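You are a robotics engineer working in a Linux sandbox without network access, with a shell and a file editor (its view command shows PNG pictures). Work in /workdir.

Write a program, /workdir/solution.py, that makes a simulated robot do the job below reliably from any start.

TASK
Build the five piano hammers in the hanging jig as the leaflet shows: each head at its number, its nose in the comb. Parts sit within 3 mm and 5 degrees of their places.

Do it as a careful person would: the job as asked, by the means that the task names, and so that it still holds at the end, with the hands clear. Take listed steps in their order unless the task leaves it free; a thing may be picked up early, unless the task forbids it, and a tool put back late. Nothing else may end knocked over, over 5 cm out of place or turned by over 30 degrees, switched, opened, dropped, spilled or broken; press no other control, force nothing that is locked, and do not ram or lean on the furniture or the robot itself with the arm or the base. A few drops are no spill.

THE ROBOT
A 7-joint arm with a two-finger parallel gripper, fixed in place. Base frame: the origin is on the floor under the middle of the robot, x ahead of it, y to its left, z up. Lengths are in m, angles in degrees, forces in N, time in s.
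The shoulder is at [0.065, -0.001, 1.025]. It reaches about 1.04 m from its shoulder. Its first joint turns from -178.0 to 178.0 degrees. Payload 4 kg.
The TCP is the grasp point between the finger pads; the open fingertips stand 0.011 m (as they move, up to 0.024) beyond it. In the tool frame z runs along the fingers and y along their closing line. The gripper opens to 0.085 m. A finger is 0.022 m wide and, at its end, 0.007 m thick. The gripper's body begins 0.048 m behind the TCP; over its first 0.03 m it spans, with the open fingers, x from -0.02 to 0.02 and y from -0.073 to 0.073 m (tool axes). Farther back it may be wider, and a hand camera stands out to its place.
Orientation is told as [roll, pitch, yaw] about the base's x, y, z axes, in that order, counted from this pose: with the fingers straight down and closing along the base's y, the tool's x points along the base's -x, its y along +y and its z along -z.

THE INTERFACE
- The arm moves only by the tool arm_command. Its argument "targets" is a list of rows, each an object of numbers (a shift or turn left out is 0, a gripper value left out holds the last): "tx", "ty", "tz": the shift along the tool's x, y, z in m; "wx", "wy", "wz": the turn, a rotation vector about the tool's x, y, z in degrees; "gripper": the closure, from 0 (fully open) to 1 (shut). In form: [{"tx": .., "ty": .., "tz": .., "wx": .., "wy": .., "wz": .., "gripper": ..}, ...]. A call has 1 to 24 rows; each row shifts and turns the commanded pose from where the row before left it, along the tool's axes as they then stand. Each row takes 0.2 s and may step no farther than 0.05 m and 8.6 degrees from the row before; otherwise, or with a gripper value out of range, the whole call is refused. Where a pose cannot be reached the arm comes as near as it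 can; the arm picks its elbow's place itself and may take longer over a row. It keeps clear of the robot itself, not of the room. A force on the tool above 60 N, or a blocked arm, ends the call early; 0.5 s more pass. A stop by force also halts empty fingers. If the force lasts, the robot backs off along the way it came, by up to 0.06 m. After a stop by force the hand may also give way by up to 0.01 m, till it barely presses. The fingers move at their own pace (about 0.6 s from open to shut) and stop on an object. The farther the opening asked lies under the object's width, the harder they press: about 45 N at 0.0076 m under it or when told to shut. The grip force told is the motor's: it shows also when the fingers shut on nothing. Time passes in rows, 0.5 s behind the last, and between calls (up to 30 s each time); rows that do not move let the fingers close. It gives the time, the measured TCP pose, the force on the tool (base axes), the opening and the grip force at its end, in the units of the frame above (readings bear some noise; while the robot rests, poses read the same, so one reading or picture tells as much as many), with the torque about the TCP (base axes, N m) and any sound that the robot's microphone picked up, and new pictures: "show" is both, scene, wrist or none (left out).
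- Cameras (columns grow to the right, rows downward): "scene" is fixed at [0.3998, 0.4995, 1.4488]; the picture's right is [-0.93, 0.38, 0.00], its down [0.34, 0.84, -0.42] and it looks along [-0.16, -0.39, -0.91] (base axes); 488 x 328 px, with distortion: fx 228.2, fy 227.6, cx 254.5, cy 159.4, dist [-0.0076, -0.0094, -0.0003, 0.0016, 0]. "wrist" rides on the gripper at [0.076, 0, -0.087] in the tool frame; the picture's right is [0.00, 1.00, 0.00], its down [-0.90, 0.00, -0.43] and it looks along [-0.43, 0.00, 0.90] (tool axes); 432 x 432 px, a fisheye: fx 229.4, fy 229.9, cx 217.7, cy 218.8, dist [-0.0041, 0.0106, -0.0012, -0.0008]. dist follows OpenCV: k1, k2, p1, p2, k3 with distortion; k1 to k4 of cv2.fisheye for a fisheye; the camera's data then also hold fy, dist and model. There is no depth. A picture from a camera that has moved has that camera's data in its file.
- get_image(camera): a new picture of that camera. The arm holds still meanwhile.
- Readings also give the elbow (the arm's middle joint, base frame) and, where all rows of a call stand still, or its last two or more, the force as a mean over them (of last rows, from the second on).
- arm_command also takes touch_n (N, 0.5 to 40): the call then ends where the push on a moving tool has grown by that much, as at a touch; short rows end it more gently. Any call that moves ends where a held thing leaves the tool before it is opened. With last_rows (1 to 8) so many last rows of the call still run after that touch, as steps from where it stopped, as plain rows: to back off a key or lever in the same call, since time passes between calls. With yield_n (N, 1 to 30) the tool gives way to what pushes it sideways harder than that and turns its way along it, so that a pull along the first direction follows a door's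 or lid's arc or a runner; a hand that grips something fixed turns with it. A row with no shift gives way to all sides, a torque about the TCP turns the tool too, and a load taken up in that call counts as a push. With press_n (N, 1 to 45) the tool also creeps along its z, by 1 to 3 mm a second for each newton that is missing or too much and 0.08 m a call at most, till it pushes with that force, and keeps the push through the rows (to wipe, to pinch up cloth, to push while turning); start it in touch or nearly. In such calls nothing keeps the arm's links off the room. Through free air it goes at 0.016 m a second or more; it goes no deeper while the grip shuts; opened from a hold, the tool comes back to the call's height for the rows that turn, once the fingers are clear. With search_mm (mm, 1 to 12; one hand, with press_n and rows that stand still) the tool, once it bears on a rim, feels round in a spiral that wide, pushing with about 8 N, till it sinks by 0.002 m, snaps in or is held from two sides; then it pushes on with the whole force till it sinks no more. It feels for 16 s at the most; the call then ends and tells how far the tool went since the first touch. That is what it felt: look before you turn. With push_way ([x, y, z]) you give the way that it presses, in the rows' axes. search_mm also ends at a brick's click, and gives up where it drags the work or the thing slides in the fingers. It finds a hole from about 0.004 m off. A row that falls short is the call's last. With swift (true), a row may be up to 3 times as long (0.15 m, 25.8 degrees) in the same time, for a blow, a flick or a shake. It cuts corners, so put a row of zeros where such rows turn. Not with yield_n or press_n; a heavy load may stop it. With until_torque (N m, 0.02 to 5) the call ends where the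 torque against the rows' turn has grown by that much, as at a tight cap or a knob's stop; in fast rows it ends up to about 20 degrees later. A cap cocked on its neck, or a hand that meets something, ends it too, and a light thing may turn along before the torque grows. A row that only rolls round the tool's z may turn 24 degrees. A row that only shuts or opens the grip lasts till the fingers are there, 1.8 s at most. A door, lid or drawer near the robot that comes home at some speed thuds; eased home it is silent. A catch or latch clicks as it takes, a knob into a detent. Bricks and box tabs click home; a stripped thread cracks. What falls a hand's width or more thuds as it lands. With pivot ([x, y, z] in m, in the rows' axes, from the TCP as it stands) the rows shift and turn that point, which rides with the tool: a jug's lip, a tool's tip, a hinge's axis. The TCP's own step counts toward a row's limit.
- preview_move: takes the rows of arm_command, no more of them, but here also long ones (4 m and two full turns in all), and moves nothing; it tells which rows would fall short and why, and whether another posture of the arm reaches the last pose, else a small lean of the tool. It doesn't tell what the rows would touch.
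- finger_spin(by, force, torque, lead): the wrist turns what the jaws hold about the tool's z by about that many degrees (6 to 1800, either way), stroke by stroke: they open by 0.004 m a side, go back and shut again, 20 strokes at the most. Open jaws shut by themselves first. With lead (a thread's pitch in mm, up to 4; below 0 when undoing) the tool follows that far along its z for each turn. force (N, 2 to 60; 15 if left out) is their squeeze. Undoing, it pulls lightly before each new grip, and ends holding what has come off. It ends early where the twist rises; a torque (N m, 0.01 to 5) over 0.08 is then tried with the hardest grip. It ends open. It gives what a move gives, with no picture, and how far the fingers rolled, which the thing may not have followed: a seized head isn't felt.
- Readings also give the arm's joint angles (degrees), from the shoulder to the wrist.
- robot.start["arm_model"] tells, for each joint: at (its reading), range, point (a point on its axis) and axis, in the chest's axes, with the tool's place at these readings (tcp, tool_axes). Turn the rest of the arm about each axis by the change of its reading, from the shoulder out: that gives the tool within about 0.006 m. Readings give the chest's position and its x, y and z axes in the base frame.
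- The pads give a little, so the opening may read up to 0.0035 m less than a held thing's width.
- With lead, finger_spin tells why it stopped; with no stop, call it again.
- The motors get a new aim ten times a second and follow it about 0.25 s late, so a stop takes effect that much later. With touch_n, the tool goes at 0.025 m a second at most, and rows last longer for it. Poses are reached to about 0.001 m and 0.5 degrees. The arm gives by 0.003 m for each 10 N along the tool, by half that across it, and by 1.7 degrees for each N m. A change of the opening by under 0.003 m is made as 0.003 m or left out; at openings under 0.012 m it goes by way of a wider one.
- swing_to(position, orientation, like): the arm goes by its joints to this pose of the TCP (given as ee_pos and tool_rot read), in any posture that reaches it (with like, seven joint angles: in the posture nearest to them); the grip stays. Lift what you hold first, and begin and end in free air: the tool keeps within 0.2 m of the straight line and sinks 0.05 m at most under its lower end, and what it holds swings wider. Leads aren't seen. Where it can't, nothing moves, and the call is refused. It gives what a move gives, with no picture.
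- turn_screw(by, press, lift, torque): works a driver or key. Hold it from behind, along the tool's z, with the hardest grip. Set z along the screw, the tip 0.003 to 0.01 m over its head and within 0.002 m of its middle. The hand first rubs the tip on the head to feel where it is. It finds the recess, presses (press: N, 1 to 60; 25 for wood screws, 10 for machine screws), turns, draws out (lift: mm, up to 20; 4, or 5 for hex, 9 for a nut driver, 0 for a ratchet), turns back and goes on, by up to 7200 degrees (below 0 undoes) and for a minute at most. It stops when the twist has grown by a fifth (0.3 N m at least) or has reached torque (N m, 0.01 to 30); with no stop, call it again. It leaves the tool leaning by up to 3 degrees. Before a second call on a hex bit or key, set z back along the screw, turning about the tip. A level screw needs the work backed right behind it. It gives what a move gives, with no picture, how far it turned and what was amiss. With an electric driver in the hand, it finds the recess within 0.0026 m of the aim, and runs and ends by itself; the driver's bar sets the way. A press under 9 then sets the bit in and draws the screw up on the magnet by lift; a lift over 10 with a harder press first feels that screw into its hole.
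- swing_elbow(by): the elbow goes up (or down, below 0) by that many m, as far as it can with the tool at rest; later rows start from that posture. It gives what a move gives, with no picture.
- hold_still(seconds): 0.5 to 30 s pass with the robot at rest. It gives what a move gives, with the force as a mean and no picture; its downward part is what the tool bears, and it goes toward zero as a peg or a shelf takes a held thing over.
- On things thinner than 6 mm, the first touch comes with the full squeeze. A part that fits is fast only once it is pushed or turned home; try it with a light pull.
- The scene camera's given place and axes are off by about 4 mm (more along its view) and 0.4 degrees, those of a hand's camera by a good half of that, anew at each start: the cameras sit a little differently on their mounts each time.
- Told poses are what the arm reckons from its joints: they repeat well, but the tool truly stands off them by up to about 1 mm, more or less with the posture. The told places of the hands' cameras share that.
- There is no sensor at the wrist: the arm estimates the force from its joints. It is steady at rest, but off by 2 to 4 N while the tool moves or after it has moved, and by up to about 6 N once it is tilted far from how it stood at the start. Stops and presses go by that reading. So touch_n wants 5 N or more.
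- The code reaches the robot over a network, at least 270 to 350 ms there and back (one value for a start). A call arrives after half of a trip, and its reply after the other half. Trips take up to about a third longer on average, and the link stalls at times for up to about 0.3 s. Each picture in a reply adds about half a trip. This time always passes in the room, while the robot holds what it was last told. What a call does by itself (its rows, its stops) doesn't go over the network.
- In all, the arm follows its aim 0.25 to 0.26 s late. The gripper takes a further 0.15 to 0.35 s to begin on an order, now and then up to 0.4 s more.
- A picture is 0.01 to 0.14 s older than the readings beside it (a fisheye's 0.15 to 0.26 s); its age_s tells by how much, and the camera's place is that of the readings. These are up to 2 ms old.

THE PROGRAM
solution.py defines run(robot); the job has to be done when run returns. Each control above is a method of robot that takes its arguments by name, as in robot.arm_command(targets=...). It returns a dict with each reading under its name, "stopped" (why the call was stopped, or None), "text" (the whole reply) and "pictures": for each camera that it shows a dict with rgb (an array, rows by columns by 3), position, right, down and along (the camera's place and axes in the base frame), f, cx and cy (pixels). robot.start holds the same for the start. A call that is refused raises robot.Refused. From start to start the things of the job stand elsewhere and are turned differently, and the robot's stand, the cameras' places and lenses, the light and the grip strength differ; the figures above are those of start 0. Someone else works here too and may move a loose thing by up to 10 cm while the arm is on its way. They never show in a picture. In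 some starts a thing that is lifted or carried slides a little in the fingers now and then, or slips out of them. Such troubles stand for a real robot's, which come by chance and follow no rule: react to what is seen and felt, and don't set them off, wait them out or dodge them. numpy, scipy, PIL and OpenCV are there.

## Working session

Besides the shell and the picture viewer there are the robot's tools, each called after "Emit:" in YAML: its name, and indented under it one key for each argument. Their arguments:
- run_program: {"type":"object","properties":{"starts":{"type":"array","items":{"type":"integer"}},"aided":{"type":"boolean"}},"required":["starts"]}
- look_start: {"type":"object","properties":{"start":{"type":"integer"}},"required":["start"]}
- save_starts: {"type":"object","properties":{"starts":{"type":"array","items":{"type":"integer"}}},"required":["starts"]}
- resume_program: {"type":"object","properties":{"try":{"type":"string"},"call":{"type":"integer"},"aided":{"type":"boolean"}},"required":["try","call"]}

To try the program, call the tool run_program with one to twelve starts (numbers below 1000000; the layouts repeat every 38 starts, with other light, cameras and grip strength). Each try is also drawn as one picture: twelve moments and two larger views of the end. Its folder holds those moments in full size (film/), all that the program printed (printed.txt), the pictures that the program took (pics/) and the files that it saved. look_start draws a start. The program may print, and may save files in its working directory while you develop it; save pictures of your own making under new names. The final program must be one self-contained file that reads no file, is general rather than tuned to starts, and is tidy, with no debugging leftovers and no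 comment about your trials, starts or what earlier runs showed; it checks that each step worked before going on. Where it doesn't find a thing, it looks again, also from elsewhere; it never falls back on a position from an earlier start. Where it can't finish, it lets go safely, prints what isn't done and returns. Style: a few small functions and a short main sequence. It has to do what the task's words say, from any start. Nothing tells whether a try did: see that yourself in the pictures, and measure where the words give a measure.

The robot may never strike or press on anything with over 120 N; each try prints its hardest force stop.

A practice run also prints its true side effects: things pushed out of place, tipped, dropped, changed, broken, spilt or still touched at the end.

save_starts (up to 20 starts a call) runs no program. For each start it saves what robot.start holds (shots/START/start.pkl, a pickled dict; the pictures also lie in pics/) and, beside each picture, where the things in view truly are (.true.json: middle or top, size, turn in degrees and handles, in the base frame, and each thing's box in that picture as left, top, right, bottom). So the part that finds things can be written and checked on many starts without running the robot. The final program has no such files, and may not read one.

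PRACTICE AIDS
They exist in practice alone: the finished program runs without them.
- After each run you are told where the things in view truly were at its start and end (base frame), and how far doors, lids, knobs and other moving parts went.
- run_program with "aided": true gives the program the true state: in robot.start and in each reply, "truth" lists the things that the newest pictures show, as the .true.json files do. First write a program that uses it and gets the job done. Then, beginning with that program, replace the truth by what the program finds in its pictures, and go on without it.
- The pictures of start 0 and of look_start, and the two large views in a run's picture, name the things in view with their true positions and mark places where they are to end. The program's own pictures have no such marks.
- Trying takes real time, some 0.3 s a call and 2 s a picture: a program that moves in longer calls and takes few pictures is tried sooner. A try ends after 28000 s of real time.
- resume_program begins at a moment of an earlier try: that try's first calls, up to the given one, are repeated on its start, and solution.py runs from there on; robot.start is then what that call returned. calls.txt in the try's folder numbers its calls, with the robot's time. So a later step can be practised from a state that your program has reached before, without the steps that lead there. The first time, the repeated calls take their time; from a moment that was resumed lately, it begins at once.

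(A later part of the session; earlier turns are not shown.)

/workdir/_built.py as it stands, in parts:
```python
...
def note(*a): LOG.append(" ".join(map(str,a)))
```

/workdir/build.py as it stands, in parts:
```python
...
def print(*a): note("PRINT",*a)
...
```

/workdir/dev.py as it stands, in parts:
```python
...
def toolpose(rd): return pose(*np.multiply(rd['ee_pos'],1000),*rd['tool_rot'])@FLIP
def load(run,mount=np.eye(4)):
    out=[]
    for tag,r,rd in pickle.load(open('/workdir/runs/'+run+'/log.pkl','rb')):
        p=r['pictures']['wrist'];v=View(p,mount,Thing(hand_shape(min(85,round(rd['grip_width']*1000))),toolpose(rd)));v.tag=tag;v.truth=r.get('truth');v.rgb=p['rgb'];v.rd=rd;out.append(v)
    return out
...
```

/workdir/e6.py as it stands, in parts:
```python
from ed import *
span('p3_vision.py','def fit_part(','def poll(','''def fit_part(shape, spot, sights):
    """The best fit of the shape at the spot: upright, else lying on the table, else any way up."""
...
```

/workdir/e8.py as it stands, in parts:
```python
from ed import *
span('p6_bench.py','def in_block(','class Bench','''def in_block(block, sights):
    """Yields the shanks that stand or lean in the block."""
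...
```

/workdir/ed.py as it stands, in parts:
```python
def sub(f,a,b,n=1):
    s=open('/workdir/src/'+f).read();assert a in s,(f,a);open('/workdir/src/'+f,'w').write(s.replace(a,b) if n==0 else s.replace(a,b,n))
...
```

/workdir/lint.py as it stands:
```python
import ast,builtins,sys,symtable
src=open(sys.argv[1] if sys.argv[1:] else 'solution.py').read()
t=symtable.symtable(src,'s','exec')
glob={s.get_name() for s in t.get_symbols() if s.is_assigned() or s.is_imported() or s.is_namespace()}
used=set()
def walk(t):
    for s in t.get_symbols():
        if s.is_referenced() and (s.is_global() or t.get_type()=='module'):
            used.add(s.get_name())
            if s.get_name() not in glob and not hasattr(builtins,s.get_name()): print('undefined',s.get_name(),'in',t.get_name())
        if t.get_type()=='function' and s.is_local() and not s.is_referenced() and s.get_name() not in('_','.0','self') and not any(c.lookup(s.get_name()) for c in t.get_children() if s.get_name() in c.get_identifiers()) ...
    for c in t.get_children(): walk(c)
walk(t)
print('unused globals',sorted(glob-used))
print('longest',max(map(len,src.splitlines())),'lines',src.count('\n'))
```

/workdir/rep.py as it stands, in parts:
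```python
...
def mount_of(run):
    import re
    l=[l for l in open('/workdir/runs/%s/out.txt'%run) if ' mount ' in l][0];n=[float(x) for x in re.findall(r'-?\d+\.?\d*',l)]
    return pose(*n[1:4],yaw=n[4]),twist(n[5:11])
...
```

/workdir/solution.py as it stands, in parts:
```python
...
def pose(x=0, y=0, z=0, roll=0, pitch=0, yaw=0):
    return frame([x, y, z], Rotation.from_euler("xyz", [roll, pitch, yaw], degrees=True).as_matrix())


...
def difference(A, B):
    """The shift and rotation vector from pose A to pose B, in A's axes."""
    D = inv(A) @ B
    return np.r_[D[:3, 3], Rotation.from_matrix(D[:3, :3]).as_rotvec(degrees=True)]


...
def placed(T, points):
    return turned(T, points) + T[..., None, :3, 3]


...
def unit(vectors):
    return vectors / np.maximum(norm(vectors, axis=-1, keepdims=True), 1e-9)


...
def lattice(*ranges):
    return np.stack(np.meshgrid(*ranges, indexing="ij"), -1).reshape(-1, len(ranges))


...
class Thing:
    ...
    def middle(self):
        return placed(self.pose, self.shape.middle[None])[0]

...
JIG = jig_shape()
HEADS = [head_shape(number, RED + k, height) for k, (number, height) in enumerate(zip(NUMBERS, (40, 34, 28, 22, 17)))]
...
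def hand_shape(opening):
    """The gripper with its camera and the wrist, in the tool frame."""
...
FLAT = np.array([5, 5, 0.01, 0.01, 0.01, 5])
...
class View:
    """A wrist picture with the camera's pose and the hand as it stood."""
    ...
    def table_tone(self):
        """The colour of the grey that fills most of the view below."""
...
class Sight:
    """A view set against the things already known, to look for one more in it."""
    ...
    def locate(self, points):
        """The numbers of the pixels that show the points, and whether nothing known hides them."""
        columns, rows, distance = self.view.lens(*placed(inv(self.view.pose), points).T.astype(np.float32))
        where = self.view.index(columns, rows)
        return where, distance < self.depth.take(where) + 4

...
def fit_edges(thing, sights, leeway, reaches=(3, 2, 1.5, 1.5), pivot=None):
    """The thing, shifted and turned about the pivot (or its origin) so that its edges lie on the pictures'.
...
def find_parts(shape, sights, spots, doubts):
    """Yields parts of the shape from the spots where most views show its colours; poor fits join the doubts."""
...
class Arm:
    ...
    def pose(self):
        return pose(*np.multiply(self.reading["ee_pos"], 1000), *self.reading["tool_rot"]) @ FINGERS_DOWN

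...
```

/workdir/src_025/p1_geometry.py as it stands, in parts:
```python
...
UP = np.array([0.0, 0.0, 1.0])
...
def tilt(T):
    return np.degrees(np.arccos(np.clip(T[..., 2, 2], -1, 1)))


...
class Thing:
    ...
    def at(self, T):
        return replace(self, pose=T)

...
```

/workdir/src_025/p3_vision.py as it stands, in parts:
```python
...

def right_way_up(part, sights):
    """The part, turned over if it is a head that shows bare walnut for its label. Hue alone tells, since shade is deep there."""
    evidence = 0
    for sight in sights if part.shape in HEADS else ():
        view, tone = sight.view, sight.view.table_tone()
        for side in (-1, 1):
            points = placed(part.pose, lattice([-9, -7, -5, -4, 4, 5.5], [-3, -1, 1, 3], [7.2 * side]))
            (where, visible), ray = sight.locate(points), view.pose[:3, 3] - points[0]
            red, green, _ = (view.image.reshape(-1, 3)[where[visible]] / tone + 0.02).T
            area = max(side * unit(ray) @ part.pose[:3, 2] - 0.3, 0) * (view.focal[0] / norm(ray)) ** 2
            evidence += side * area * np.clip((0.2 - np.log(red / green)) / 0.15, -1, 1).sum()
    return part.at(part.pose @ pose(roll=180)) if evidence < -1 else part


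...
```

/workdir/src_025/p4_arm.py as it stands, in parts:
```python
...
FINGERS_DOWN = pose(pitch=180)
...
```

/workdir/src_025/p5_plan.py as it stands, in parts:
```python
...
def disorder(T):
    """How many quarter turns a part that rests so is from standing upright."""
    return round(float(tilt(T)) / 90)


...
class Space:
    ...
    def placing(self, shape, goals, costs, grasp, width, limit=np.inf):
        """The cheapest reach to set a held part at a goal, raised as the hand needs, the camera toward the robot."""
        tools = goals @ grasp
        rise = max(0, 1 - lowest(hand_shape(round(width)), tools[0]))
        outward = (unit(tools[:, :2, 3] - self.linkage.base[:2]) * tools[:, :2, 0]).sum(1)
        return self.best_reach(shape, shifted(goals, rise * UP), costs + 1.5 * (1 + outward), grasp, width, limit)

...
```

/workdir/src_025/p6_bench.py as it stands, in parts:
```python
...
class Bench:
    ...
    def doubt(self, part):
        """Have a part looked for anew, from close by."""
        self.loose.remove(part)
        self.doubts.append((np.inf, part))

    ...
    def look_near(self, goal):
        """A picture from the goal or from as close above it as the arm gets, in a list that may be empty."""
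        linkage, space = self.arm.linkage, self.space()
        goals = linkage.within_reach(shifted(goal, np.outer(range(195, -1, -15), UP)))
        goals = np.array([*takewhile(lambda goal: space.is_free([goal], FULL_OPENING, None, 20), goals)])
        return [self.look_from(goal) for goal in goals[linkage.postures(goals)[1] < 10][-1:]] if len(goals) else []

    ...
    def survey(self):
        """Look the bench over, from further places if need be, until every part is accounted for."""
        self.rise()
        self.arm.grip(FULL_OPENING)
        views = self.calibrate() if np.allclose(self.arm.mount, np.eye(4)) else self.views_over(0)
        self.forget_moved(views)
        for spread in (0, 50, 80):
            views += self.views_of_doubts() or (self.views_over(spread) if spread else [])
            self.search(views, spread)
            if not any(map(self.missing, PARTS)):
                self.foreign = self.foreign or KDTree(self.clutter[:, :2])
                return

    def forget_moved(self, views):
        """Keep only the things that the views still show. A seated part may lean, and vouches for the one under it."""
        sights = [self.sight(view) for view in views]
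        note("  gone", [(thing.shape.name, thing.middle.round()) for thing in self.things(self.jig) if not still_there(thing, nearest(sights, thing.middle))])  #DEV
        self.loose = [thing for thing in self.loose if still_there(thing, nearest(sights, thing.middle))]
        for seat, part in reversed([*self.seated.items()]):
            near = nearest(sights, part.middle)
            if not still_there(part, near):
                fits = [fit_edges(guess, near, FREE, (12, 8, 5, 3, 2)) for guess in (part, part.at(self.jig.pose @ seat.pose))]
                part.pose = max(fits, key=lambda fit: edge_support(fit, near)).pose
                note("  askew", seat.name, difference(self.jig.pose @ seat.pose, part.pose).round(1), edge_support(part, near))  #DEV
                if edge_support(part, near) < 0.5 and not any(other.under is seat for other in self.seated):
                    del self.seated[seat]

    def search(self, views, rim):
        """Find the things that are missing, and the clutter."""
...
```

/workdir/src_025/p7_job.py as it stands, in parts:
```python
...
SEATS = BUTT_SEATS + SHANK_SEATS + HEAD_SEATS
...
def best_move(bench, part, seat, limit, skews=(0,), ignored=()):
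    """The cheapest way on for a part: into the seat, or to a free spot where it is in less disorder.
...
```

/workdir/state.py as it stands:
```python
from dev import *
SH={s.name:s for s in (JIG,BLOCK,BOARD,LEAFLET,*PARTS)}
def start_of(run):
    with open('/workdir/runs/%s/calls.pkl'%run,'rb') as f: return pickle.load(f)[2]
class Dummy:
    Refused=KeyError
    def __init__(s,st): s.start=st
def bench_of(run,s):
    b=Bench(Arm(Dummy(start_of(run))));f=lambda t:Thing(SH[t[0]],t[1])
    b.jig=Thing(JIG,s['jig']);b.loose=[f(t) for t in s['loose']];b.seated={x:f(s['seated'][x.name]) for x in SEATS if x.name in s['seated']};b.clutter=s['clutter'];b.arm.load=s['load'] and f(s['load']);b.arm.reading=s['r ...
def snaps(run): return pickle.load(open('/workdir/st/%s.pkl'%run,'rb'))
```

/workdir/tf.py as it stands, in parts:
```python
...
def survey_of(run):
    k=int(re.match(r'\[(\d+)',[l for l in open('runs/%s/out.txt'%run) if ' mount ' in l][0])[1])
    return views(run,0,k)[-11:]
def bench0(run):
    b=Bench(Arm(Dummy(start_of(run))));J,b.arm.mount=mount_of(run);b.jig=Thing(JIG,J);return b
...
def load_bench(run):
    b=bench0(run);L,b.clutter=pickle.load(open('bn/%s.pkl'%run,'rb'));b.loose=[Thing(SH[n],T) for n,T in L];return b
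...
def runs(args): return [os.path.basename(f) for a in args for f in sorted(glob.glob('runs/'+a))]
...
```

View /workdir/v/a.png

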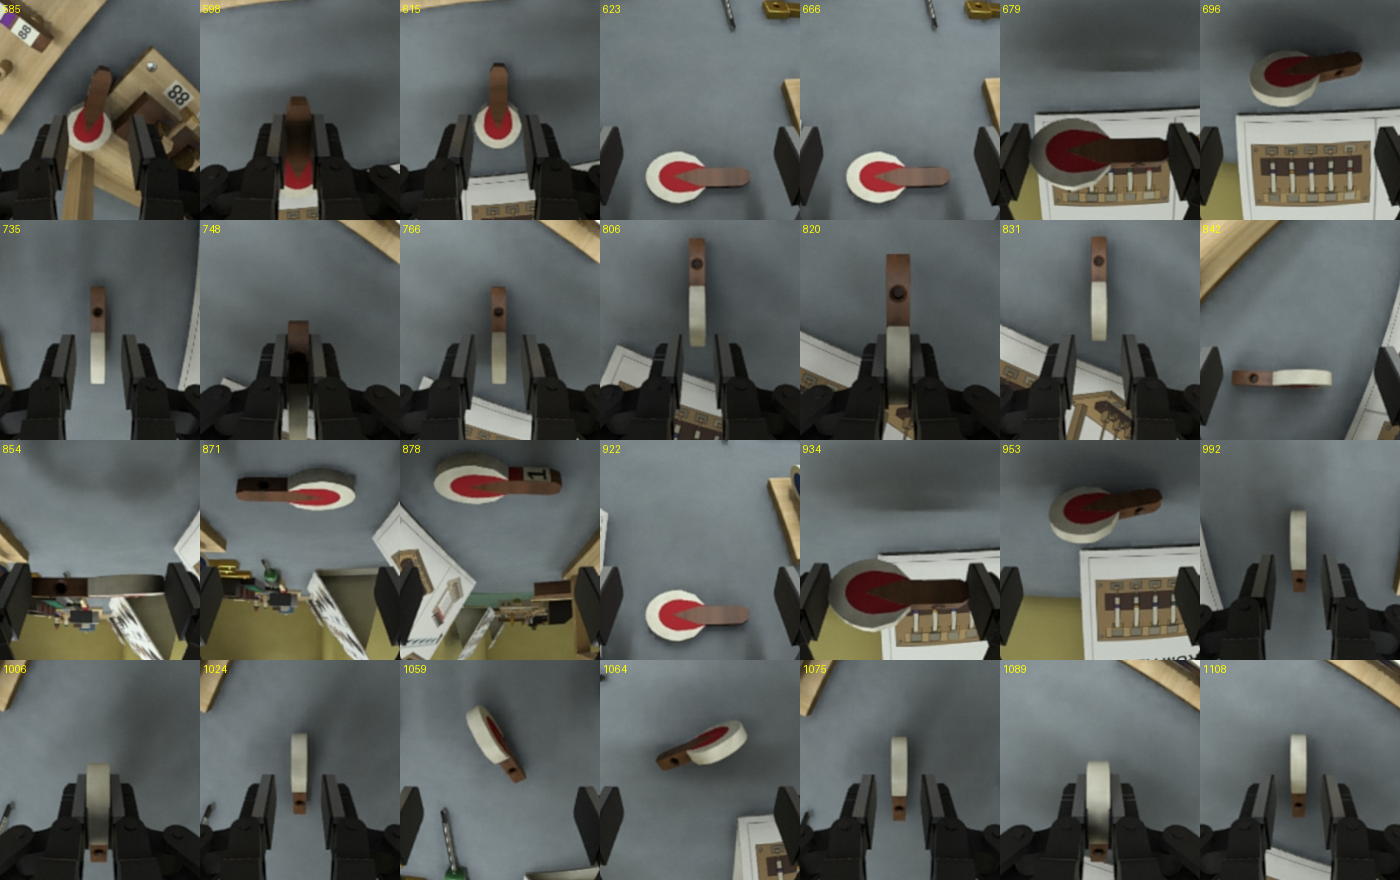

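```bash
cd /workdir && export OMP_NUM_THREADS=1 OPENBLAS_NUM_THREADS=1 && python build.py >/dev/null && head -12 dev.py | cut -c1-170 && cp solution.py v/dev_solution.py && cat > y5.py <<'E'
from tf import *
import json
from PIL import Image
def picviews(run,a,b,mount=np.eye(4),opening=85):
    st=start_of('022_start62');v0=View(st['pictures']['wrist'],np.eye(4),None);cam=inv(toolpose(st))@v0.told;out=[]
    for f in sorted(glob.glob('runs/%s/pics/*wrist.json'%run),key=lambda f:int(f.split('/')[-1].split('_')[0])):
        k=int(f.split('/')[-1].split('_')[0])
        if a<=k<=b:
            p=json.load(open(f));p['rgb']=np.array(Image.open(f[:-4]+'png').convert('RGB'));v=View(p,mount,None);v.hand=Thing(hand_shape(opening),v.told@inv(cam));v.rgb=p['rgb'];v.k=k;out.append(v)
    return out
def calib(run,ref):
    V=[v for v in picviews(run,0,45) if v.k>7][:11];J,_=mount_of(ref);S=[Sight(v,[]) for v in V]
    jig=fit_edges(Thing(JIG,J),S,[*2*FLAT,2,2,4,.3,.3,.3],(8,6,5,4,3,2,1.5,1.5));return jig,inv(V[0].told)@V[0].pose,V
def detail(part,sights):
    for sight in sights:
        view,tone=sight.view,sight.view.table_tone()
        for side in (-1,1):
            points=placed(part.pose,lattice([-9,-7,-5,-4,4,5.5],[-3,-1,1,3],[7.2*side]))
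            (where,visible),ray=sight.locate(points),view.pose[:3,3]-points[0]
            px=view.image.reshape(-1,3)[where[visible]];red,green,_=(px/tone+0.02).T
            area=max(side*unit(ray)@part.pose[:3,2]-0.3,0)*(view.focal[0]/norm(ray))**2
            if area>0 and len(px): print('    ',view.k,'side',side,'n',len(px),'area %.2f'%area,'rgb',px.mean(0).round(),'tone',tone.round(),'hue %.2f'%np.log(red/green).mean(),'ev %.1f'%(side*area*np.clip((0.2-np.log(red/green))/0.15,-1,1).sum()))
if __name__=='__main__':
    run='026_start862168';jig,m,V0=calib(run,'022_start62');print([v.k for v in V0],difference(np.eye(4),m).round(1))
    pickle.dump((jig.pose,m),open('v/cal862.pkl','wb'))
    for name,a,b,spot in (('first',8,V0[-1].k,(38,-401,757)),('s1',626,660,None),('s4',881,916,None)):
        V=picviews(run,a,b,m);S=[Sight(v,[jig]) for v in V]
        sp=np.array(spot,float)+lattice(range(-20,21,5),range(-20,21,5),[0]) if spot else lattice(range(-150,120,5),range(-640,-500,5),[745.])
        p=next(find_parts(HEADS[0],S,sp,[]),None);print(name,[v.k for v in V],p.middle.round(),'z axis',p.pose[:3,2].round(2),'x axis',p.pose[:3,0].round(2));detail(p,S)
E
time timeout 200 python y5.py; cp final_025.py solution.py
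```

```text
import pickle,glob,sys,time,os
_src=''.join(open(f).read() for f in sorted(glob.glob('/workdir/src/p*.py')))+'\nLOG=[]\ndef note(*a): LOG.append(" ".join(map(str,a)))\n'
if not os.path.exists('/workdir/_built.py') or open('/workdir/_built.py').read()!=_src: open('/workdir/_built.py','w').write(_src)
from _built import *
np.set_printoptions(precision=2,suppress=True,linewidth=170)
FLIP=pose(pitch=180)
def toolpose(rd): return pose(*np.multiply(rd['ee_pos'],1000),*rd['tool_rot'])@FLIP
def load(run,mount=np.eye(4)):
    out=[]
    for tag,r,rd in pickle.load(open('/workdir/runs/'+run+'/log.pkl','rb')):
        p=r['pictures']['wrist'];v=View(p,mount,Thing(hand_shape(min(85,round(rd['grip_width']*1000))),toolpose(rd)));v.tag=tag;v.truth=r.get('truth');v.rgb=p['rgb'];v.rd
    return out
[9, 17, 22, 24, 27, 30, 33, 38, 40, 43] [ 0.7 -1.4  1.2 -0.2  0.2 -0. ]
first [9, 17, 22, 24, 27, 30, 33, 38, 40, 43] [  38. -400.  758.] z axis [-0.9  -0.43 -0.  ] x axis [ 0.43 -0.9   0.  ]
     9 side -1 n 24 area 0.01 rgb [60. 49. 40.] tone [105. 114. 116.] hue 0.29 ev 0.1
     27 side -1 n 24 area 0.10 rgb [40. 30. 23.] tone [102. 111. 113.] hue 0.34 ev 2.0
     30 side -1 n 24 area 0.12 rgb [40. 30. 21.] tone [ 95. 104. 106.] hue 0.37 ev 2.3
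     33 side -1 n 24 area 0.10 rgb [45. 32. 22.] tone [105. 114. 117.] hue 0.39 ev 2.3
     40 side -1 n 11 area 0.00 rgb [64. 54. 41.] tone [105. 114. 116.] hue 0.24 ev 0.0
s1 [637, 641, 644, 646, 648, 650, 652, 656, 658, 660] [ -26. -567.  745.] z axis [ 1.   -0.06  0.  ] x axis [-0.06 -1.   -0.  ]
     637 side 1 n 24 area 0.00 rgb [68. 59. 52.] tone [116. 127. 129.] hue 0.22 ev -0.0
s4 [892, 896, 899, 901, 903, 905, 907, 910, 912, 914] [  27. -568.  745.] z axis [ 1.   -0.08  0.  ] x axis [-0.08 -1.   -0.  ]
     905 side 1 n 7 area 0.05 rgb [39. 31. 24.] tone [106. 115. 117.] hue 0.32 ev -0.2
real	0m14.914s
user	0m13.592s
sys	0m0.380s
```

```bash
cd /workdir && export OMP_NUM_THREADS=1 OPENBLAS_NUM_THREADS=1 && python - <<'E'
from ed import sub
sub('p3_vision.py','''def right_way_up(part, sights):
    """The part, turned over if it is a head that shows bare walnut for its label. Hue alone tells, since shade is deep there."""
    evidence = 0
    for sight in sights if part.shape in HEADS else ():
''','''def label_evidence(head, sights):
    """Above zero if a head's label is on the side that its pose says, else below. Hue alone tells, since shade is deep there."""
    evidence = 0
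    for sight in sights:
''')
sub('p3_vision.py','points = placed(part.pose, lattice([-9','points = placed(head.pose, lattice([-9')
sub('p3_vision.py','@ part.pose[:3, 2] - 0.3','@ head.pose[:3, 2] - 0.3')
sub('p3_vision.py','''    return part.at(part.pose @ pose(roll=180)) if evidence < -1 else part
''','''    return evidence


def right_way_up(part, sights):
    """The part, turned over if it is a head with its label on the other side."""
    return part.at(part.pose @ pose(roll=180)) if part.shape in HEADS and label_evidence(part, sights) < -1 else part
''')
sub('p6_bench.py','''                self.foreign = self.foreign or KDTree(self.clutter[:, :2])
                return
''','''                self.foreign = self.foreign or KDTree(self.clutter[:, :2])
                break
        self.read_labels(views)

    def read_labels(self, views):
        """Look from both sides at each lying head whose label the views leave in doubt."""
        sights = [self.sight(view) for view in views]
        for head in self.loose:
            if head.shape in HEADS and disorder(head.pose) == 1 and label_evidence(head, sights) < 3:
                close = []
                for way in np.outer((-1, 1), unit(head.pose[:3, 2] * (1, 1, 0))):
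                    yaw = np.degrees(np.arctan2(-way[1], -way[0]))
                    with suppress(Setback):
                        close += self.look_near(pose(*head.middle + 40 * way + 75 * UP, yaw=yaw) @ FINGERS_DOWN)
                note("  label", head.shape.name, "%.1f" % label_evidence(head, sights), len(close), "%.1f" % label_evidence(head, [self.sight(view) for view in close]))  #DEV
                head.pose = right_way_up(head, sights + [self.sight(view) for view in close]).pose
''')
E
cat > y6.py <<'E'
from y5 import *
for run in runs(['02[0-3]*']):
    if not os.path.exists('bn/%s.pkl'%run): continue
    b=load_bench(run);H=[h for h in b.loose if h.shape in HEADS and disorder(h.pose)==1]
    if H: S=[b.sight(v) for v in survey_of(run)];print(run,[round(float(label_evidence(h,S)),1) for h in H],flush=True)
run='026_start862168';J,m=pickle.load(open('v/cal862.pkl','rb'))
b=bench0('022_start62');b.jig=Thing(JIG,J);b.arm.mount=m;b.seated={s:Thing(s.shape,J@s.pose) for s in SEATS[:10]}
V=picviews(run,1027,1056,m);b.search(V,0);print([(t.shape.name,t.middle.round(),round(tilt(t.pose))) for t in b.loose])
pickle.dump(([(t.shape.name,t.pose) for t in b.loose],b.clutter),open('v/b862.pkl','wb'))
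h=next(t for t in b.loose if t.shape is HEADS[0]);print(h.pose[:3,0].round(2))
for lim in (50,70):
    t0=time.process_time();mv=best_move(b,h,SEATS[10],lim);print(lim,mv and (mv[0].contact.width,mv[0].taking.cost,mv[0].placing.cost,tilt(mv[0].placing.part.pose)),time.process_time()-t0,flush=True)
E
time timeout 200 python y6.py
```

```text
020_start157 [6.7]
020_start161 [13.6]
021_start163 [17.0]
021_start166 [19.2]
021_start167 [8.1]
021_start195 [6.4]
021_start199 [13.2]
022_start59 [1.1, 1.2]
[('leaflet', array([ 136., -740.,  873.]), 0), ('shank block', array([ 378., -413.,  754.]), 0), ('peg board', array([ -60., -369.,  761.]), 0), ('head 44', array([ -61., -458.,  778.]), 4), ('head 66', array([ -61., -326.,  779.]), 2), ('head 88', array([ -61., -369.,  779.]), 3), ('head 1', array([-120., -568.,  756.]), 165), ('head 22', array([-130., -288.,  754.]), 12)]
[0.84 0.48 0.26]
50 (77.2, np.float64(23.444455060328764), np.float64(44.42157340989404), np.float64(89.99999999999999)) 14.763495868
70 (77.2, np.float64(23.444452452958146), np.float64(44.298181678061724), np.float64(89.99999999999999)) 11.671172354999996
real	1m14.803s
user	1m7.428s
sys	0m1.445s
```

```bash
cd /workdir; ls; md5sum solution.py final_025.py; diff -r src src_025 | head -150
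```

```text
_built.py
bn
build.py
cal.py
caljig.py
dev.py
dh.pkl
drops.py
e1.py
e2.py
e3.py
e4.py
e5.py
e6.py
e7.py
e8.py
ed.py
endt.py
fails_butt.pkl
fails_head.pkl
fails_shank.pkl
final_025.py
findjig.py
fitlib.py
geo.py
good85.pkl
jigfit.pkl
jigs.pkl
ld
lg.sh
lib0.py
lib1.py
lint.py
m0.pkl
mkload.py
mkres.py
models_param.py
mont.py
mont2.py
moved.py
pics
prep.pkl
prep.py
rep.py
replay.py
runs
sheet.py
shots
show.py
slides.py
solution.py
src
src_013
src_018
src_020
src_023
src_025
src_new
st
start0
state.py
t1.py
t2.py
t3.py
t4.py
t5.py
t_find.py
t_jig.py
t_plan.py
tf.py
tl.pkl
tl.py
tl2.py
tm.py
tp.py
tq.py
tq_butt.txt
tq_head.txt
tr.py
truths.py
up.py
v
wh.py
x1.py
x2.py
x3.py
x4.py
x5.py
x6.py
x7.py
x8.py
x9.py
xd.py
xf.py
xr.py
xs.py
y1.py
y2.py
y3.py
y4.py
y5.py
y6.py
36cc7244052fb8df97122558082706a3  solution.py
36cc7244052fb8df97122558082706a3  final_025.py
diff -r src/p3_vision.py src_025/p3_vision.py
295,296c295,296
< def label_evidence(head, sights):
<     """Above zero if a head's label is on the side that its pose says, else below. Hue alone tells, since shade is deep there."""
---
> def right_way_up(part, sights):
>     """The part, turned over if it is a head that shows bare walnut for its label. Hue alone tells, since shade is deep there."""
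298c298
<     for sight in sights:
---
>     for sight in sights if part.shape in HEADS else ():
301c301
<             points = placed(head.pose, lattice([-9, -7, -5, -4, 4, 5.5], [-3, -1, 1, 3], [7.2 * side]))
---
>             points = placed(part.pose, lattice([-9, -7, -5, -4, 4, 5.5], [-3, -1, 1, 3], [7.2 * side]))
304c304
<             area = max(side * unit(ray) @ head.pose[:3, 2] - 0.3, 0) * (view.focal[0] / norm(ray)) ** 2
---
>             area = max(side * unit(ray) @ part.pose[:3, 2] - 0.3, 0) * (view.focal[0] / norm(ray)) ** 2
306,311c306
<     return evidence
< 
< 
< def right_way_up(part, sights):
<     """The part, turned over if it is a head with its label on the other side."""
<     return part.at(part.pose @ pose(roll=180)) if part.shape in HEADS and label_evidence(part, sights) < -1 else part
---
>     return part.at(part.pose @ pose(roll=180)) if evidence < -1 else part
diff -r src/p6_bench.py src_025/p6_bench.py
209,223c209
<                 break
<         self.read_labels(views)
< 
<     def read_labels(self, views):
<         """Look from both sides at each lying head whose label the views leave in doubt."""
<         sights = [self.sight(view) for view in views]
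<         for head in self.loose:
<             if head.shape in HEADS and disorder(head.pose) == 1 and label_evidence(head, sights) < 3:
<                 close = []
<                 for way in np.outer((-1, 1), unit(head.pose[:3, 2] * (1, 1, 0))):
<                     yaw = np.degrees(np.arctan2(-way[1], -way[0]))
<                     with suppress(Setback):
<                         close += self.look_near(pose(*head.middle + 40 * way + 75 * UP, yaw=yaw) @ FINGERS_DOWN)
<                 note("  label", head.shape.name, "%.1f" % label_evidence(head, sights), len(close), "%.1f" % label_evidence(head, [self.sight(view) for view in close]))  #DEV
<                 head.pose = right_way_up(head, sights + [self.sight(view) for view in close]).pose
---
>                 return
```

```bash
cd /workdir; cat src/p6_bench.py; cat build.py; grep -n "label_evidence\|right_way_up" src/*.py
```

```text
# ---------------------------------------------------------------- knowing the bench

WORK_AREA = np.array([(-240, -360), (310, 360)])
# Where the TCP goes to look the bench over, in the jig's frame: place, pitch and yaw.
SURVEY = [(0, 0, 380, 0, 0), (-80, -170, 260, -10, 20), (-90, -200, 240, 0, -90), (130, -150, 290, 0, -90),
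          (0, 40, 215, 0, -90), (-130, 100, 220, 0, -90), (-80, 170, 260, -10, -20), (-90, 200, 240, 0, 90),
          (130, 150, 290, 0, 90), (0, -40, 215, 0, 90), (-130, -100, 220, 0, 90)]


def on_board(board, shape, sights):
    """Yields the head if it hangs on one of the board's pegs."""
    for peg in PEGS:
        head = Thing(shape, board.pose @ pose(*peg, 39.5, pitch=3))
        near = nearest(sights, head.middle, 6)
        if colour_support(head, near) > -0.2 and head_colour(head, near) == shape.marks[0]:
            if borne_out(head := refit(head, near), near):
                yield head


def in_block(block, sights):
    """Yields the shanks that stand or lean in the block."""
    for y in range(-80, 81, 40):
        poses = [block.pose @ pose(0, y, 6, *lean) for lean in [(0, 0), *oval((0, 0), 2.5, 2.5, 8)]]
        near = nearest(sights, Thing(SHANK, poses[0]).middle, 6)
        fits = [fit_edges(Thing(SHANK, T), near, IN_HOLE / 2) for T in poses]
        shank = max(fits, key=lambda fit: edge_support(fit, near) + 0.1 * (fit is fits[0]))
        if edge_support(shank, near) > 0.5:
            yield shank


class Bench:
    """What is known of the bench, and the moves that depend on it."""

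    def __init__(self, arm):
        self.arm, self.jig = arm, None
        self.loose, self.seated = [], {}
        self.doubts = []  # parts that may lie somewhere and want a closer look, each with how likely it is
        self.column = arm.linkage.base + [(*point, z) for point in oval((0, 0), 55, 55) for z in range(700, 1100, 20)]
        self.clutter = self.column
        self.foreign = None  # the clutter as it was when all parts were first accounted for
        self.setbacks = Counter()  # for each number of seated parts
        self.descent = None  # the reach along which the hand has come down

    def things(self, *but):
        return [thing for thing in (self.jig, *self.seated.values(), *self.loose) if thing and thing not in but]

    def space(self, *but):
        return Space(self.arm.linkage, self.things(*but), self.clutter, 4 * max(self.setbacks[len(self.seated)] - 1, 0))

    def spots(self, heights, step=5, rim=0):
        """Points over the work area."""
        x, y = (np.arange(low - rim, high + rim, step) for low, high in WORK_AREA.T)
        return placed(self.jig.pose, lattice(x, y, heights))

    def sight(self, view, but=None):
        load = self.arm.load
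        return Sight(view, self.things(but) + ([load.at(view.hand.pose @ load.pose)] if load and load is not but else []))

    def missing(self, shape):
        return (5 if shape in (BUTT, SHANK) else 1) > sum(thing.shape is shape for thing in self.things())

    def doubt(self, part):
        """Have a part looked for anew, from close by."""
        self.loose.remove(part)
        self.doubts.append((np.inf, part))

    def rise(self, goal=None):
        """Go back up the way the hand came down, to its top or to a pose on it."""
        arm, reach, self.descent = self.arm, self.descent, None
        if reach:
            if reach.draw.any() and arm.pose[2, 3] < reach.tool[2, 3] + DRAW_LIFT:
                arm.move(reach.above(DRAW_LIFT), step=10, touch_n=10)
            lift = reach.tool[2, 3] + STRAIGHT_LIFT - arm.pose[2, 3]
            if lift > 3:
                arm.move(shifted(arm.pose, lift * UP), step=10)
            arm.move(reach.top if goal is None else goal)

    def cross(self, start, end):
        """Go to the start and swing over to the end, if there is room all the way; tells whether there is."""
        arm, linkage = self.arm, self.arm.linkage
        first, _ = linkage.solve(start[None], arm.angles[None])
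        last, strain = linkage.postures(end[None], arm.angles)
        legs = int(abs((last - first) / (1, 1, 1.5, 1, 1.5, 1, 2.2)).max()) + 1
        angles = np.linspace(first[0], last[0], 24 * legs + 1)
        tools = linkage.forward(angles)[0]
        if strain > 20 or not self.space().is_free(tools, arm.opening, arm.load, 16):
            return False
        self.rise(start)
        if norm(difference(arm.pose, start)) > 2.5:
            arm.move(start)
        for k in range(24, len(tools), 24):
            arm.swing(tools[k - 18:k + 1:6], angles[k])
        return True

    def go_over(self, goal):
        """Take the hand up, and across at a safe height to over the goal."""
        self.rise()
        for level in TABLE_HEIGHT + np.arange(SAFE_HEIGHT - 50, 520, 25):
            ends = np.array([shifted(T, max(level - T[2, 3], 0) * UP) for T in (self.arm.pose, goal)])
            if self.cross(*self.arm.linkage.within_reach(ends)):
                return
        raise Setback("there is no free way for the arm")

    def carry(self, reach):
        """Take the load over to a reach as low as there is room, so that it cannot fall far.
        The last stretch may come in from the front."""
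        arm, space = self.arm, self.space()
        for level, front in lattice(range(55, SAFE_HEIGHT, 22), (0, 60)):
            way = shifted(reach.at_level(level), np.outer(np.linspace(front, 0, 5), -self.jig.pose[:3, 0]))
            start = self.descent.at_level(level) if self.descent else arm.pose
            if space.is_free(way, arm.opening, arm.load, 6) and self.cross(start, way[0]):
                note("  carried at", level, front)  #DEV
                arm.move(way[-1], step=20)
                break
        else:
            note("  carried high")  #DEV
            self.go_over(reach.top)
            arm.move(reach.top)
        self.descent = reach

    def look_from(self, goal):
        self.go_over(goal)
        return self.arm.look(goal)

    def look_near(self, goal):
        """A picture from the goal or from as close above it as the arm gets, in a list that may be empty."""
        linkage, space = self.arm.linkage, self.space()
        goals = linkage.within_reach(shifted(goal, np.outer(range(195, -1, -15), UP)))
        goals = np.array([*takewhile(lambda goal: space.is_free([goal], FULL_OPENING, None, 20), goals)])
        return [self.look_from(goal) for goal in goals[linkage.postures(goals)[1] < 10][-1:]] if len(goals) else []

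    def check_below(self, reach, views):
        """See that nothing round the foot of a reach has been moved."""
        sights = [self.sight(view) for view in views]
        for thing in self.loose:
            if thing.shape is not LEAFLET and norm((thing.middle - reach.tool[:3, 3])[:2]) < 170 and not still_there(thing, sights):
                self.loose.remove(thing)
                raise Setback(f"the {thing.shape.name} has moved")

    def views_below(self):
        """Pictures from looking height on the present reach, and from both sides of it where there is room."""
        arm, space, tool = self.arm, self.space(), self.descent.above(LOOKING_HEIGHT)
        views = [arm.look(tool, step=25)]
        for side in (-1, 1):
            way = arm.linkage.within_reach(shifted(tool, np.outer([10, 20, 30], side * unit(tool[:3, 1] * (1, 1, 0)))))
            if space.is_free(way, arm.opening, arm.load, 6):
                views.append(arm.look(way[-1]))
        arm.move(tool)
        return views

    def views_over(self, spread):
        """Pictures of the whole work area, from places that are varied by the spread."""
        views = []
        for x, y, z, pitch, yaw in SURVEY:
            x, y, yaw = rng.uniform(-spread, spread, 3) + (x, y, yaw)
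            views += self.look_near(self.jig.pose @ pose(x, y, z, 0, pitch, yaw) @ FINGERS_DOWN)
        return views

    def views_of_doubts(self):
        """Close pictures from four sides of the two likeliest places of parts that are still missing."""
        views, places = [], []
        for _, part in sorted(self.doubts, key=lambda doubt: -doubt[0]):
            if self.missing(part.shape) and len(places) < 2 and all(norm(part.middle - place) > 50 for place in places):
                places.append(part.middle)
                for yaw in (-90, 0, 90, 180):
                    views += self.look_near(frame(part.middle + 75 * UP, self.jig.pose[:3, :3]) @ pose(yaw=yaw) @ FINGERS_DOWN)
        self.doubts = []
        return views

    def find_jig(self):
        """Look down from high up all round the front of the robot until the jig shows."""
        arm, base, sights = self.arm, self.arm.linkage.base, []
        arm.move(arm.linkage.within_reach(shifted(arm.pose, max(TABLE_HEIGHT + 410 - arm.pose[2, 3], 0) * UP)))
        spots = base + lattice(*[np.arange(-800, 800, 8)] * 2, [TABLE_HEIGHT + 28])
        spots = spots[abs(norm(spots[:, :2] - base[:2], axis=1) - 500) < 250]
        for bearing in sorted(range(-130, 71, 40), key=lambda bearing: abs(bearing - np.degrees(arm.angles[0]))):
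            goal = pose(*base, yaw=bearing + rng.uniform(-5, 5)) @ pose(400, 0, TABLE_HEIGHT + 410, yaw=-30) @ FINGERS_DOWN
            sights.append(Sight(self.look_from(goal), []))
            if jig := find_fixture(JIG, sights[-2:], spots):
                return jig
        raise Setback("the jig is not to be seen")

    def calibrate(self):
        """Find the jig, and fit its place and the way the camera sits on the hand to views from all round."""
        self.jig = self.find_jig()
        unknown = lattice(range(-300, 500, 20), range(-500, 500, 20), [165])
        unknown[unknown[:, 0] > 200, 2] = 265
        self.clutter = np.vstack([self.column, placed(self.jig.pose, unknown)])
        views = self.views_over(0)
        sights = [Sight(view, []) for view in views]
        self.jig = fit_edges(self.jig, sights, [*2 * FLAT, 2, 2, 4, 0.3, 0.3, 0.3], (8, 6, 5, 4, 3, 2, 1.5, 1.5))
        if not borne_out(self.jig, sights):
            raise Setback("the jig is not where it seemed to be")
        self.arm.mount = inv(views[0].told) @ views[0].pose
        note("jig", self.jig.pose[:3, 3].round(1), "%.1f" % heading(self.jig.pose), "mount", difference(np.eye(4), self.arm.mount).round(2), "support %.2f" % edge_support(self.jig, sights))  #DEV
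        return views

    def survey(self):
        """Look the bench over, from further places if need be, until every part is accounted for."""
        self.rise()
        self.arm.grip(FULL_OPENING)
        views = self.calibrate() if np.allclose(self.arm.mount, np.eye(4)) else self.views_over(0)
        self.forget_moved(views)
        for spread in (0, 50, 80):
            views += self.views_of_doubts() or (self.views_over(spread) if spread else [])
            self.search(views, spread)
            if not any(map(self.missing, PARTS)):
                self.foreign = self.foreign or KDTree(self.clutter[:, :2])
                break
        self.read_labels(views)

    def read_labels(self, views):
        """Look from both sides at each lying head whose label the views leave in doubt."""
        sights = [self.sight(view) for view in views]
        for head in self.loose:
            if head.shape in HEADS and disorder(head.pose) == 1 and label_evidence(head, sights) < 3:
                close = []
                for way in np.outer((-1, 1), unit(head.pose[:3, 2] * (1, 1, 0))):
                    yaw = np.degrees(np.arctan2(-way[1], -way[0]))
                    with suppress(Setback):
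                        close += self.look_near(pose(*head.middle + 40 * way + 75 * UP, yaw=yaw) @ FINGERS_DOWN)
                note("  label", head.shape.name, "%.1f" % label_evidence(head, sights), len(close), "%.1f" % label_evidence(head, [self.sight(view) for view in close]))  #DEV
                head.pose = right_way_up(head, sights + [self.sight(view) for view in close]).pose

    def forget_moved(self, views):
        """Keep only the things that the views still show. A seated part may lean, and vouches for the one under it."""
        sights = [self.sight(view) for view in views]
        note("  gone", [(thing.shape.name, thing.middle.round()) for thing in self.things(self.jig) if not still_there(thing, nearest(sights, thing.middle))])  #DEV
        self.loose = [thing for thing in self.loose if still_there(thing, nearest(sights, thing.middle))]
        for seat, part in reversed([*self.seated.items()]):
            near = nearest(sights, part.middle)
            if not still_there(part, near):
                fits = [fit_edges(guess, near, FREE, (12, 8, 5, 3, 2)) for guess in (part, part.at(self.jig.pose @ seat.pose))]
                part.pose = max(fits, key=lambda fit: edge_support(fit, near)).pose
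                note("  askew", seat.name, difference(self.jig.pose @ seat.pose, part.pose).round(1), edge_support(part, near))  #DEV
                if edge_support(part, near) < 0.5 and not any(other.under is seat for other in self.seated):
                    del self.seated[seat]

    def search(self, views, rim):
        """Find the things that are missing, and the clutter."""
        sights = [self.sight(view) for view in views]

        def enter(shape, finds):
            while self.missing(shape) and (thing := next(finds, None)):
                if shape not in PARTS or all(part.gap(thing.middle[None]) > 0 for part in self.things() if part.shape is shape):
                    note("  found", thing.shape.name, placed(inv(self.jig.pose), thing.middle[None])[0].round(), "tilt %.0f" % tilt(thing.pose))  #DEV
                    self.loose.append(thing)
                    for sight in sights:
                        sight.paint(thing)

        behind = placed(self.jig.pose, lattice(range(180, 400, 10), range(-200, 200, 10), [60]))
        for shape, spots in ((LEAFLET, behind), (BLOCK, self.spots([28], rim=rim)), (BOARD, self.spots([14], rim=rim))):
            if self.missing(shape):
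                enter(shape, iter([find_fixture(shape, sights, spots)]))
        holders = {thing.shape: thing for thing in self.loose}
        if BLOCK in holders:
            enter(SHANK, in_block(holders[BLOCK], sights))
        if BOARD in holders:
            for shape in HEADS:
                enter(shape, on_board(holders[BOARD], shape, sights))
        over_jig = placed(self.jig.pose, lattice(range(-50, 95, 5), range(-130, 131, 5), range(46, 180, 12)))
        spots = np.vstack([self.spots([4, 12, 22, 34], rim=rim), over_jig])
        if self.foreign:
            spots = spots[self.foreign.query(spots[:, :2])[0] > 15]
        for shape in (*HEADS, BUTT, SHANK):
            enter(shape, find_parts(shape, sights, spots, self.doubts))
        self.mark_clutter(sights)

    def mark_clutter(self, sights):
        """Keep off wherever no view shows the bare table; farther off outside the work area."""
        spots = self.spots([0], 8, 70)
        where, seen = zip(*(sight.locate(spots) for sight in sights))
        bare = [sight.view.colours[TABLE].take(pixels) > -30 for sight, pixels in zip(sights, where)]
        spots = spots[np.any(seen, 0) & ~np.logical_and(seen, bare).any(0)]
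        spots = spots[np.min([thing.gap(spots + 5 * UP) for thing in self.things()], 0) > 7]
        outside = spots[abs(placed(inv(self.jig.pose), spots)[:, 1]) > WORK_AREA[1, 1] + 40]
        self.clutter = np.vstack([self.column, spots + 5 * UP, spots + 16 * UP, outside + 50 * UP, outside + 90 * UP])


"""build.py [final | extra.py]: concatenates src into solution.py"""
import glob,sys
src=''.join(open(f).read() for f in sorted(glob.glob('/workdir/src/p*.py')))
if sys.argv[1:]==['final']:
    src=''.join(l for l in src.splitlines(True) if not l.rstrip().endswith('#DEV'))
else:
    src+='''

import pickle,time,traceback
_log=open("out.txt","w")
np.set_printoptions(precision=2,suppress=True,linewidth=170)
_calls=[]
def note(*a): _log.write("[%d] "%len(_calls)+" ".join(map(str,a))+"\\n");_log.flush()
def print(*a): note("PRINT",*a)
class Recorder:
    def __init__(s,robot): s.robot=robot;s.start=robot.start;s.Refused=robot.Refused;s.f=open("calls.pkl","wb");pickle.dump(("start",{},robot.start),s.f)
    def __getattr__(s,name):
        def call(**k):
            _calls.append(name)
            try: r=getattr(s.robot,name)(**k)
            except s.Refused as e: pickle.dump((name,k,str(e)),s.f);s.f.flush();raise
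            pickle.dump((name,k,r),s.f);s.f.flush();return r
        return call
'''+''.join(open(f).read() for f in sys.argv[1:])+'''
_run=run
def run(robot):
    try: _run(Recorder(robot))
    except Exception: note(traceback.format_exc())
    note("END cpu %.0f"%time.process_time())
'''
open('/workdir/solution.py','w').write(src)
src/p3_vision.py:295:def label_evidence(head, sights):
src/p3_vision.py:309:def right_way_up(part, sights):
src/p3_vision.py:311:    return part.at(part.pose @ pose(roll=180)) if part.shape in HEADS and label_evidence(part, sights) < -1 else part
src/p3_vision.py:347:    return right_way_up(fit_edges(part, sights, leeway_of(part), (5, 3, 2, 1.5, 1.5)), sights)
src/p3_vision.py:405:            yield right_way_up(part, sights)
src/p6_bench.py:216:            if head.shape in HEADS and disorder(head.pose) == 1 and label_evidence(head, sights) < 3:
src/p6_bench.py:222:                note("  label", head.shape.name, "%.1f" % label_evidence(head, sights), len(close), "%.1f" % label_evidence(head, [self.sight(view) for view in close]))  #DEV
src/p6_bench.py:223:                head.pose = right_way_up(head, sights + [self.sight(view) for view in close]).pose
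```

```bash
cd /workdir; export OMP_NUM_THREADS=1 OPENBLAS_NUM_THREADS=1; python build.py final; grep -n "DEV\|note(" solution.py; python lint.py 2>&1 | tail -5; python -c "import solution; print('ok')"; diff solution.py final_025.py | wc -l; cp solution.py final_026.py; cp -r src src_026; md5sum solution.py; python -c "print(38021%38,38024%38)"; grep -n "^import\|^from" solution.py
```

```text
unused local swing in slides
unused local leeway in take_aim
unused local bench in open_seats
unused globals ['BLUE', 'GREEN', 'Seat', 'YELLOW', 'head_contacts', 'head_shape', 'run']
longest 132 lines 1665
ok
44
5292581277be524817bdfc84bf221bdd  solution.py
21 24
7:from collections import Counter
8:from contextlib import suppress
9:from copy import copy
10:from dataclasses import dataclass, replace
11:from functools import cached_property, lru_cache
12:from itertools import product, takewhile
14:import cv2
15:import numpy as np
16:from numpy.linalg import inv, norm
17:from scipy.spatial import KDTree
18:from scipy.spatial.transform import Rotation
```

```bash
cd /workdir; for w in BLUE GREEN YELLOW 'Seat\b' head_contacts head_shape; do echo "$w $(grep -c "$w" solution.py)"; done; grep -n "swing\b" solution.py | head; grep -n -A8 "^def open_seats" solution.py; grep -n "leeway" solution.py | head -20
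```

```text
BLUE 1
GREEN 1
YELLOW 1
Seat\b 5
head_contacts 2
head_shape 2
831:    def swing(self, tools, angles):
1186:        """Go to the start and swing over to the end, if there is room all the way; tells whether there is."""
1199:            arm.swing(tools[k - 18:k + 1:6], angles[k])
1445:    swing = np.clip(np.degrees(np.arctan2(np.cross(lever, down)[1], lever @ down)), -30, 30)
1446:    steps = [(*drop * down, 0, share * swing, 0) for drop, share in lattice(range(13), np.linspace(0, 1, 16))]
1634:def open_seats(bench):
1635-    return [seat for seat in SEATS if seat not in bench.seated]
1636-
1637-
1638-def build(bench):
1639-    """Fill the open seats in the leaflet's order."""
1640-    while seats := open_seats(bench):
1641-        plan, seat = next_move(bench, seats[0])
1642-        pick(bench, plan)
501:def least_squares(misses, start, leeway, scale):
502:    """A robust Gauss-Newton step for values that lie within about leeway of zero."""
508:        change = -np.linalg.solve(weighted @ slopes + np.diag(leeway ** -2.0), weighted @ first + start / leeway ** 2)
512:def fit_edges(thing, sights, leeway, reaches=(3, 2, 1.5, 1.5), pivot=None):
514:    Six more leeways also correct the views' camera."""
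515:    leeway, values = np.array(leeway, float), np.zeros(len(leeway))
528:        values = least_squares(misses, values, leeway, 0.25 * reach)
631:def leeway_of(part):
641:    return right_way_up(fit_edges(part, sights, leeway_of(part), (5, 3, 2, 1.5, 1.5)), sights)
1488:    leeway = (0.7, 0.7, 0.2, 0.5, 0.5, 2) if under.shape is BUTT else (0.5, 0.5, 0.2, 1.5, 1.5, 0.01)
1489:    fits = [fit_edges(guess, sights, leeway, (4, 3, 2, 1.5, 1.5)) for guess in (under, under.at(jig.pose @ seat.under.pose))]
```

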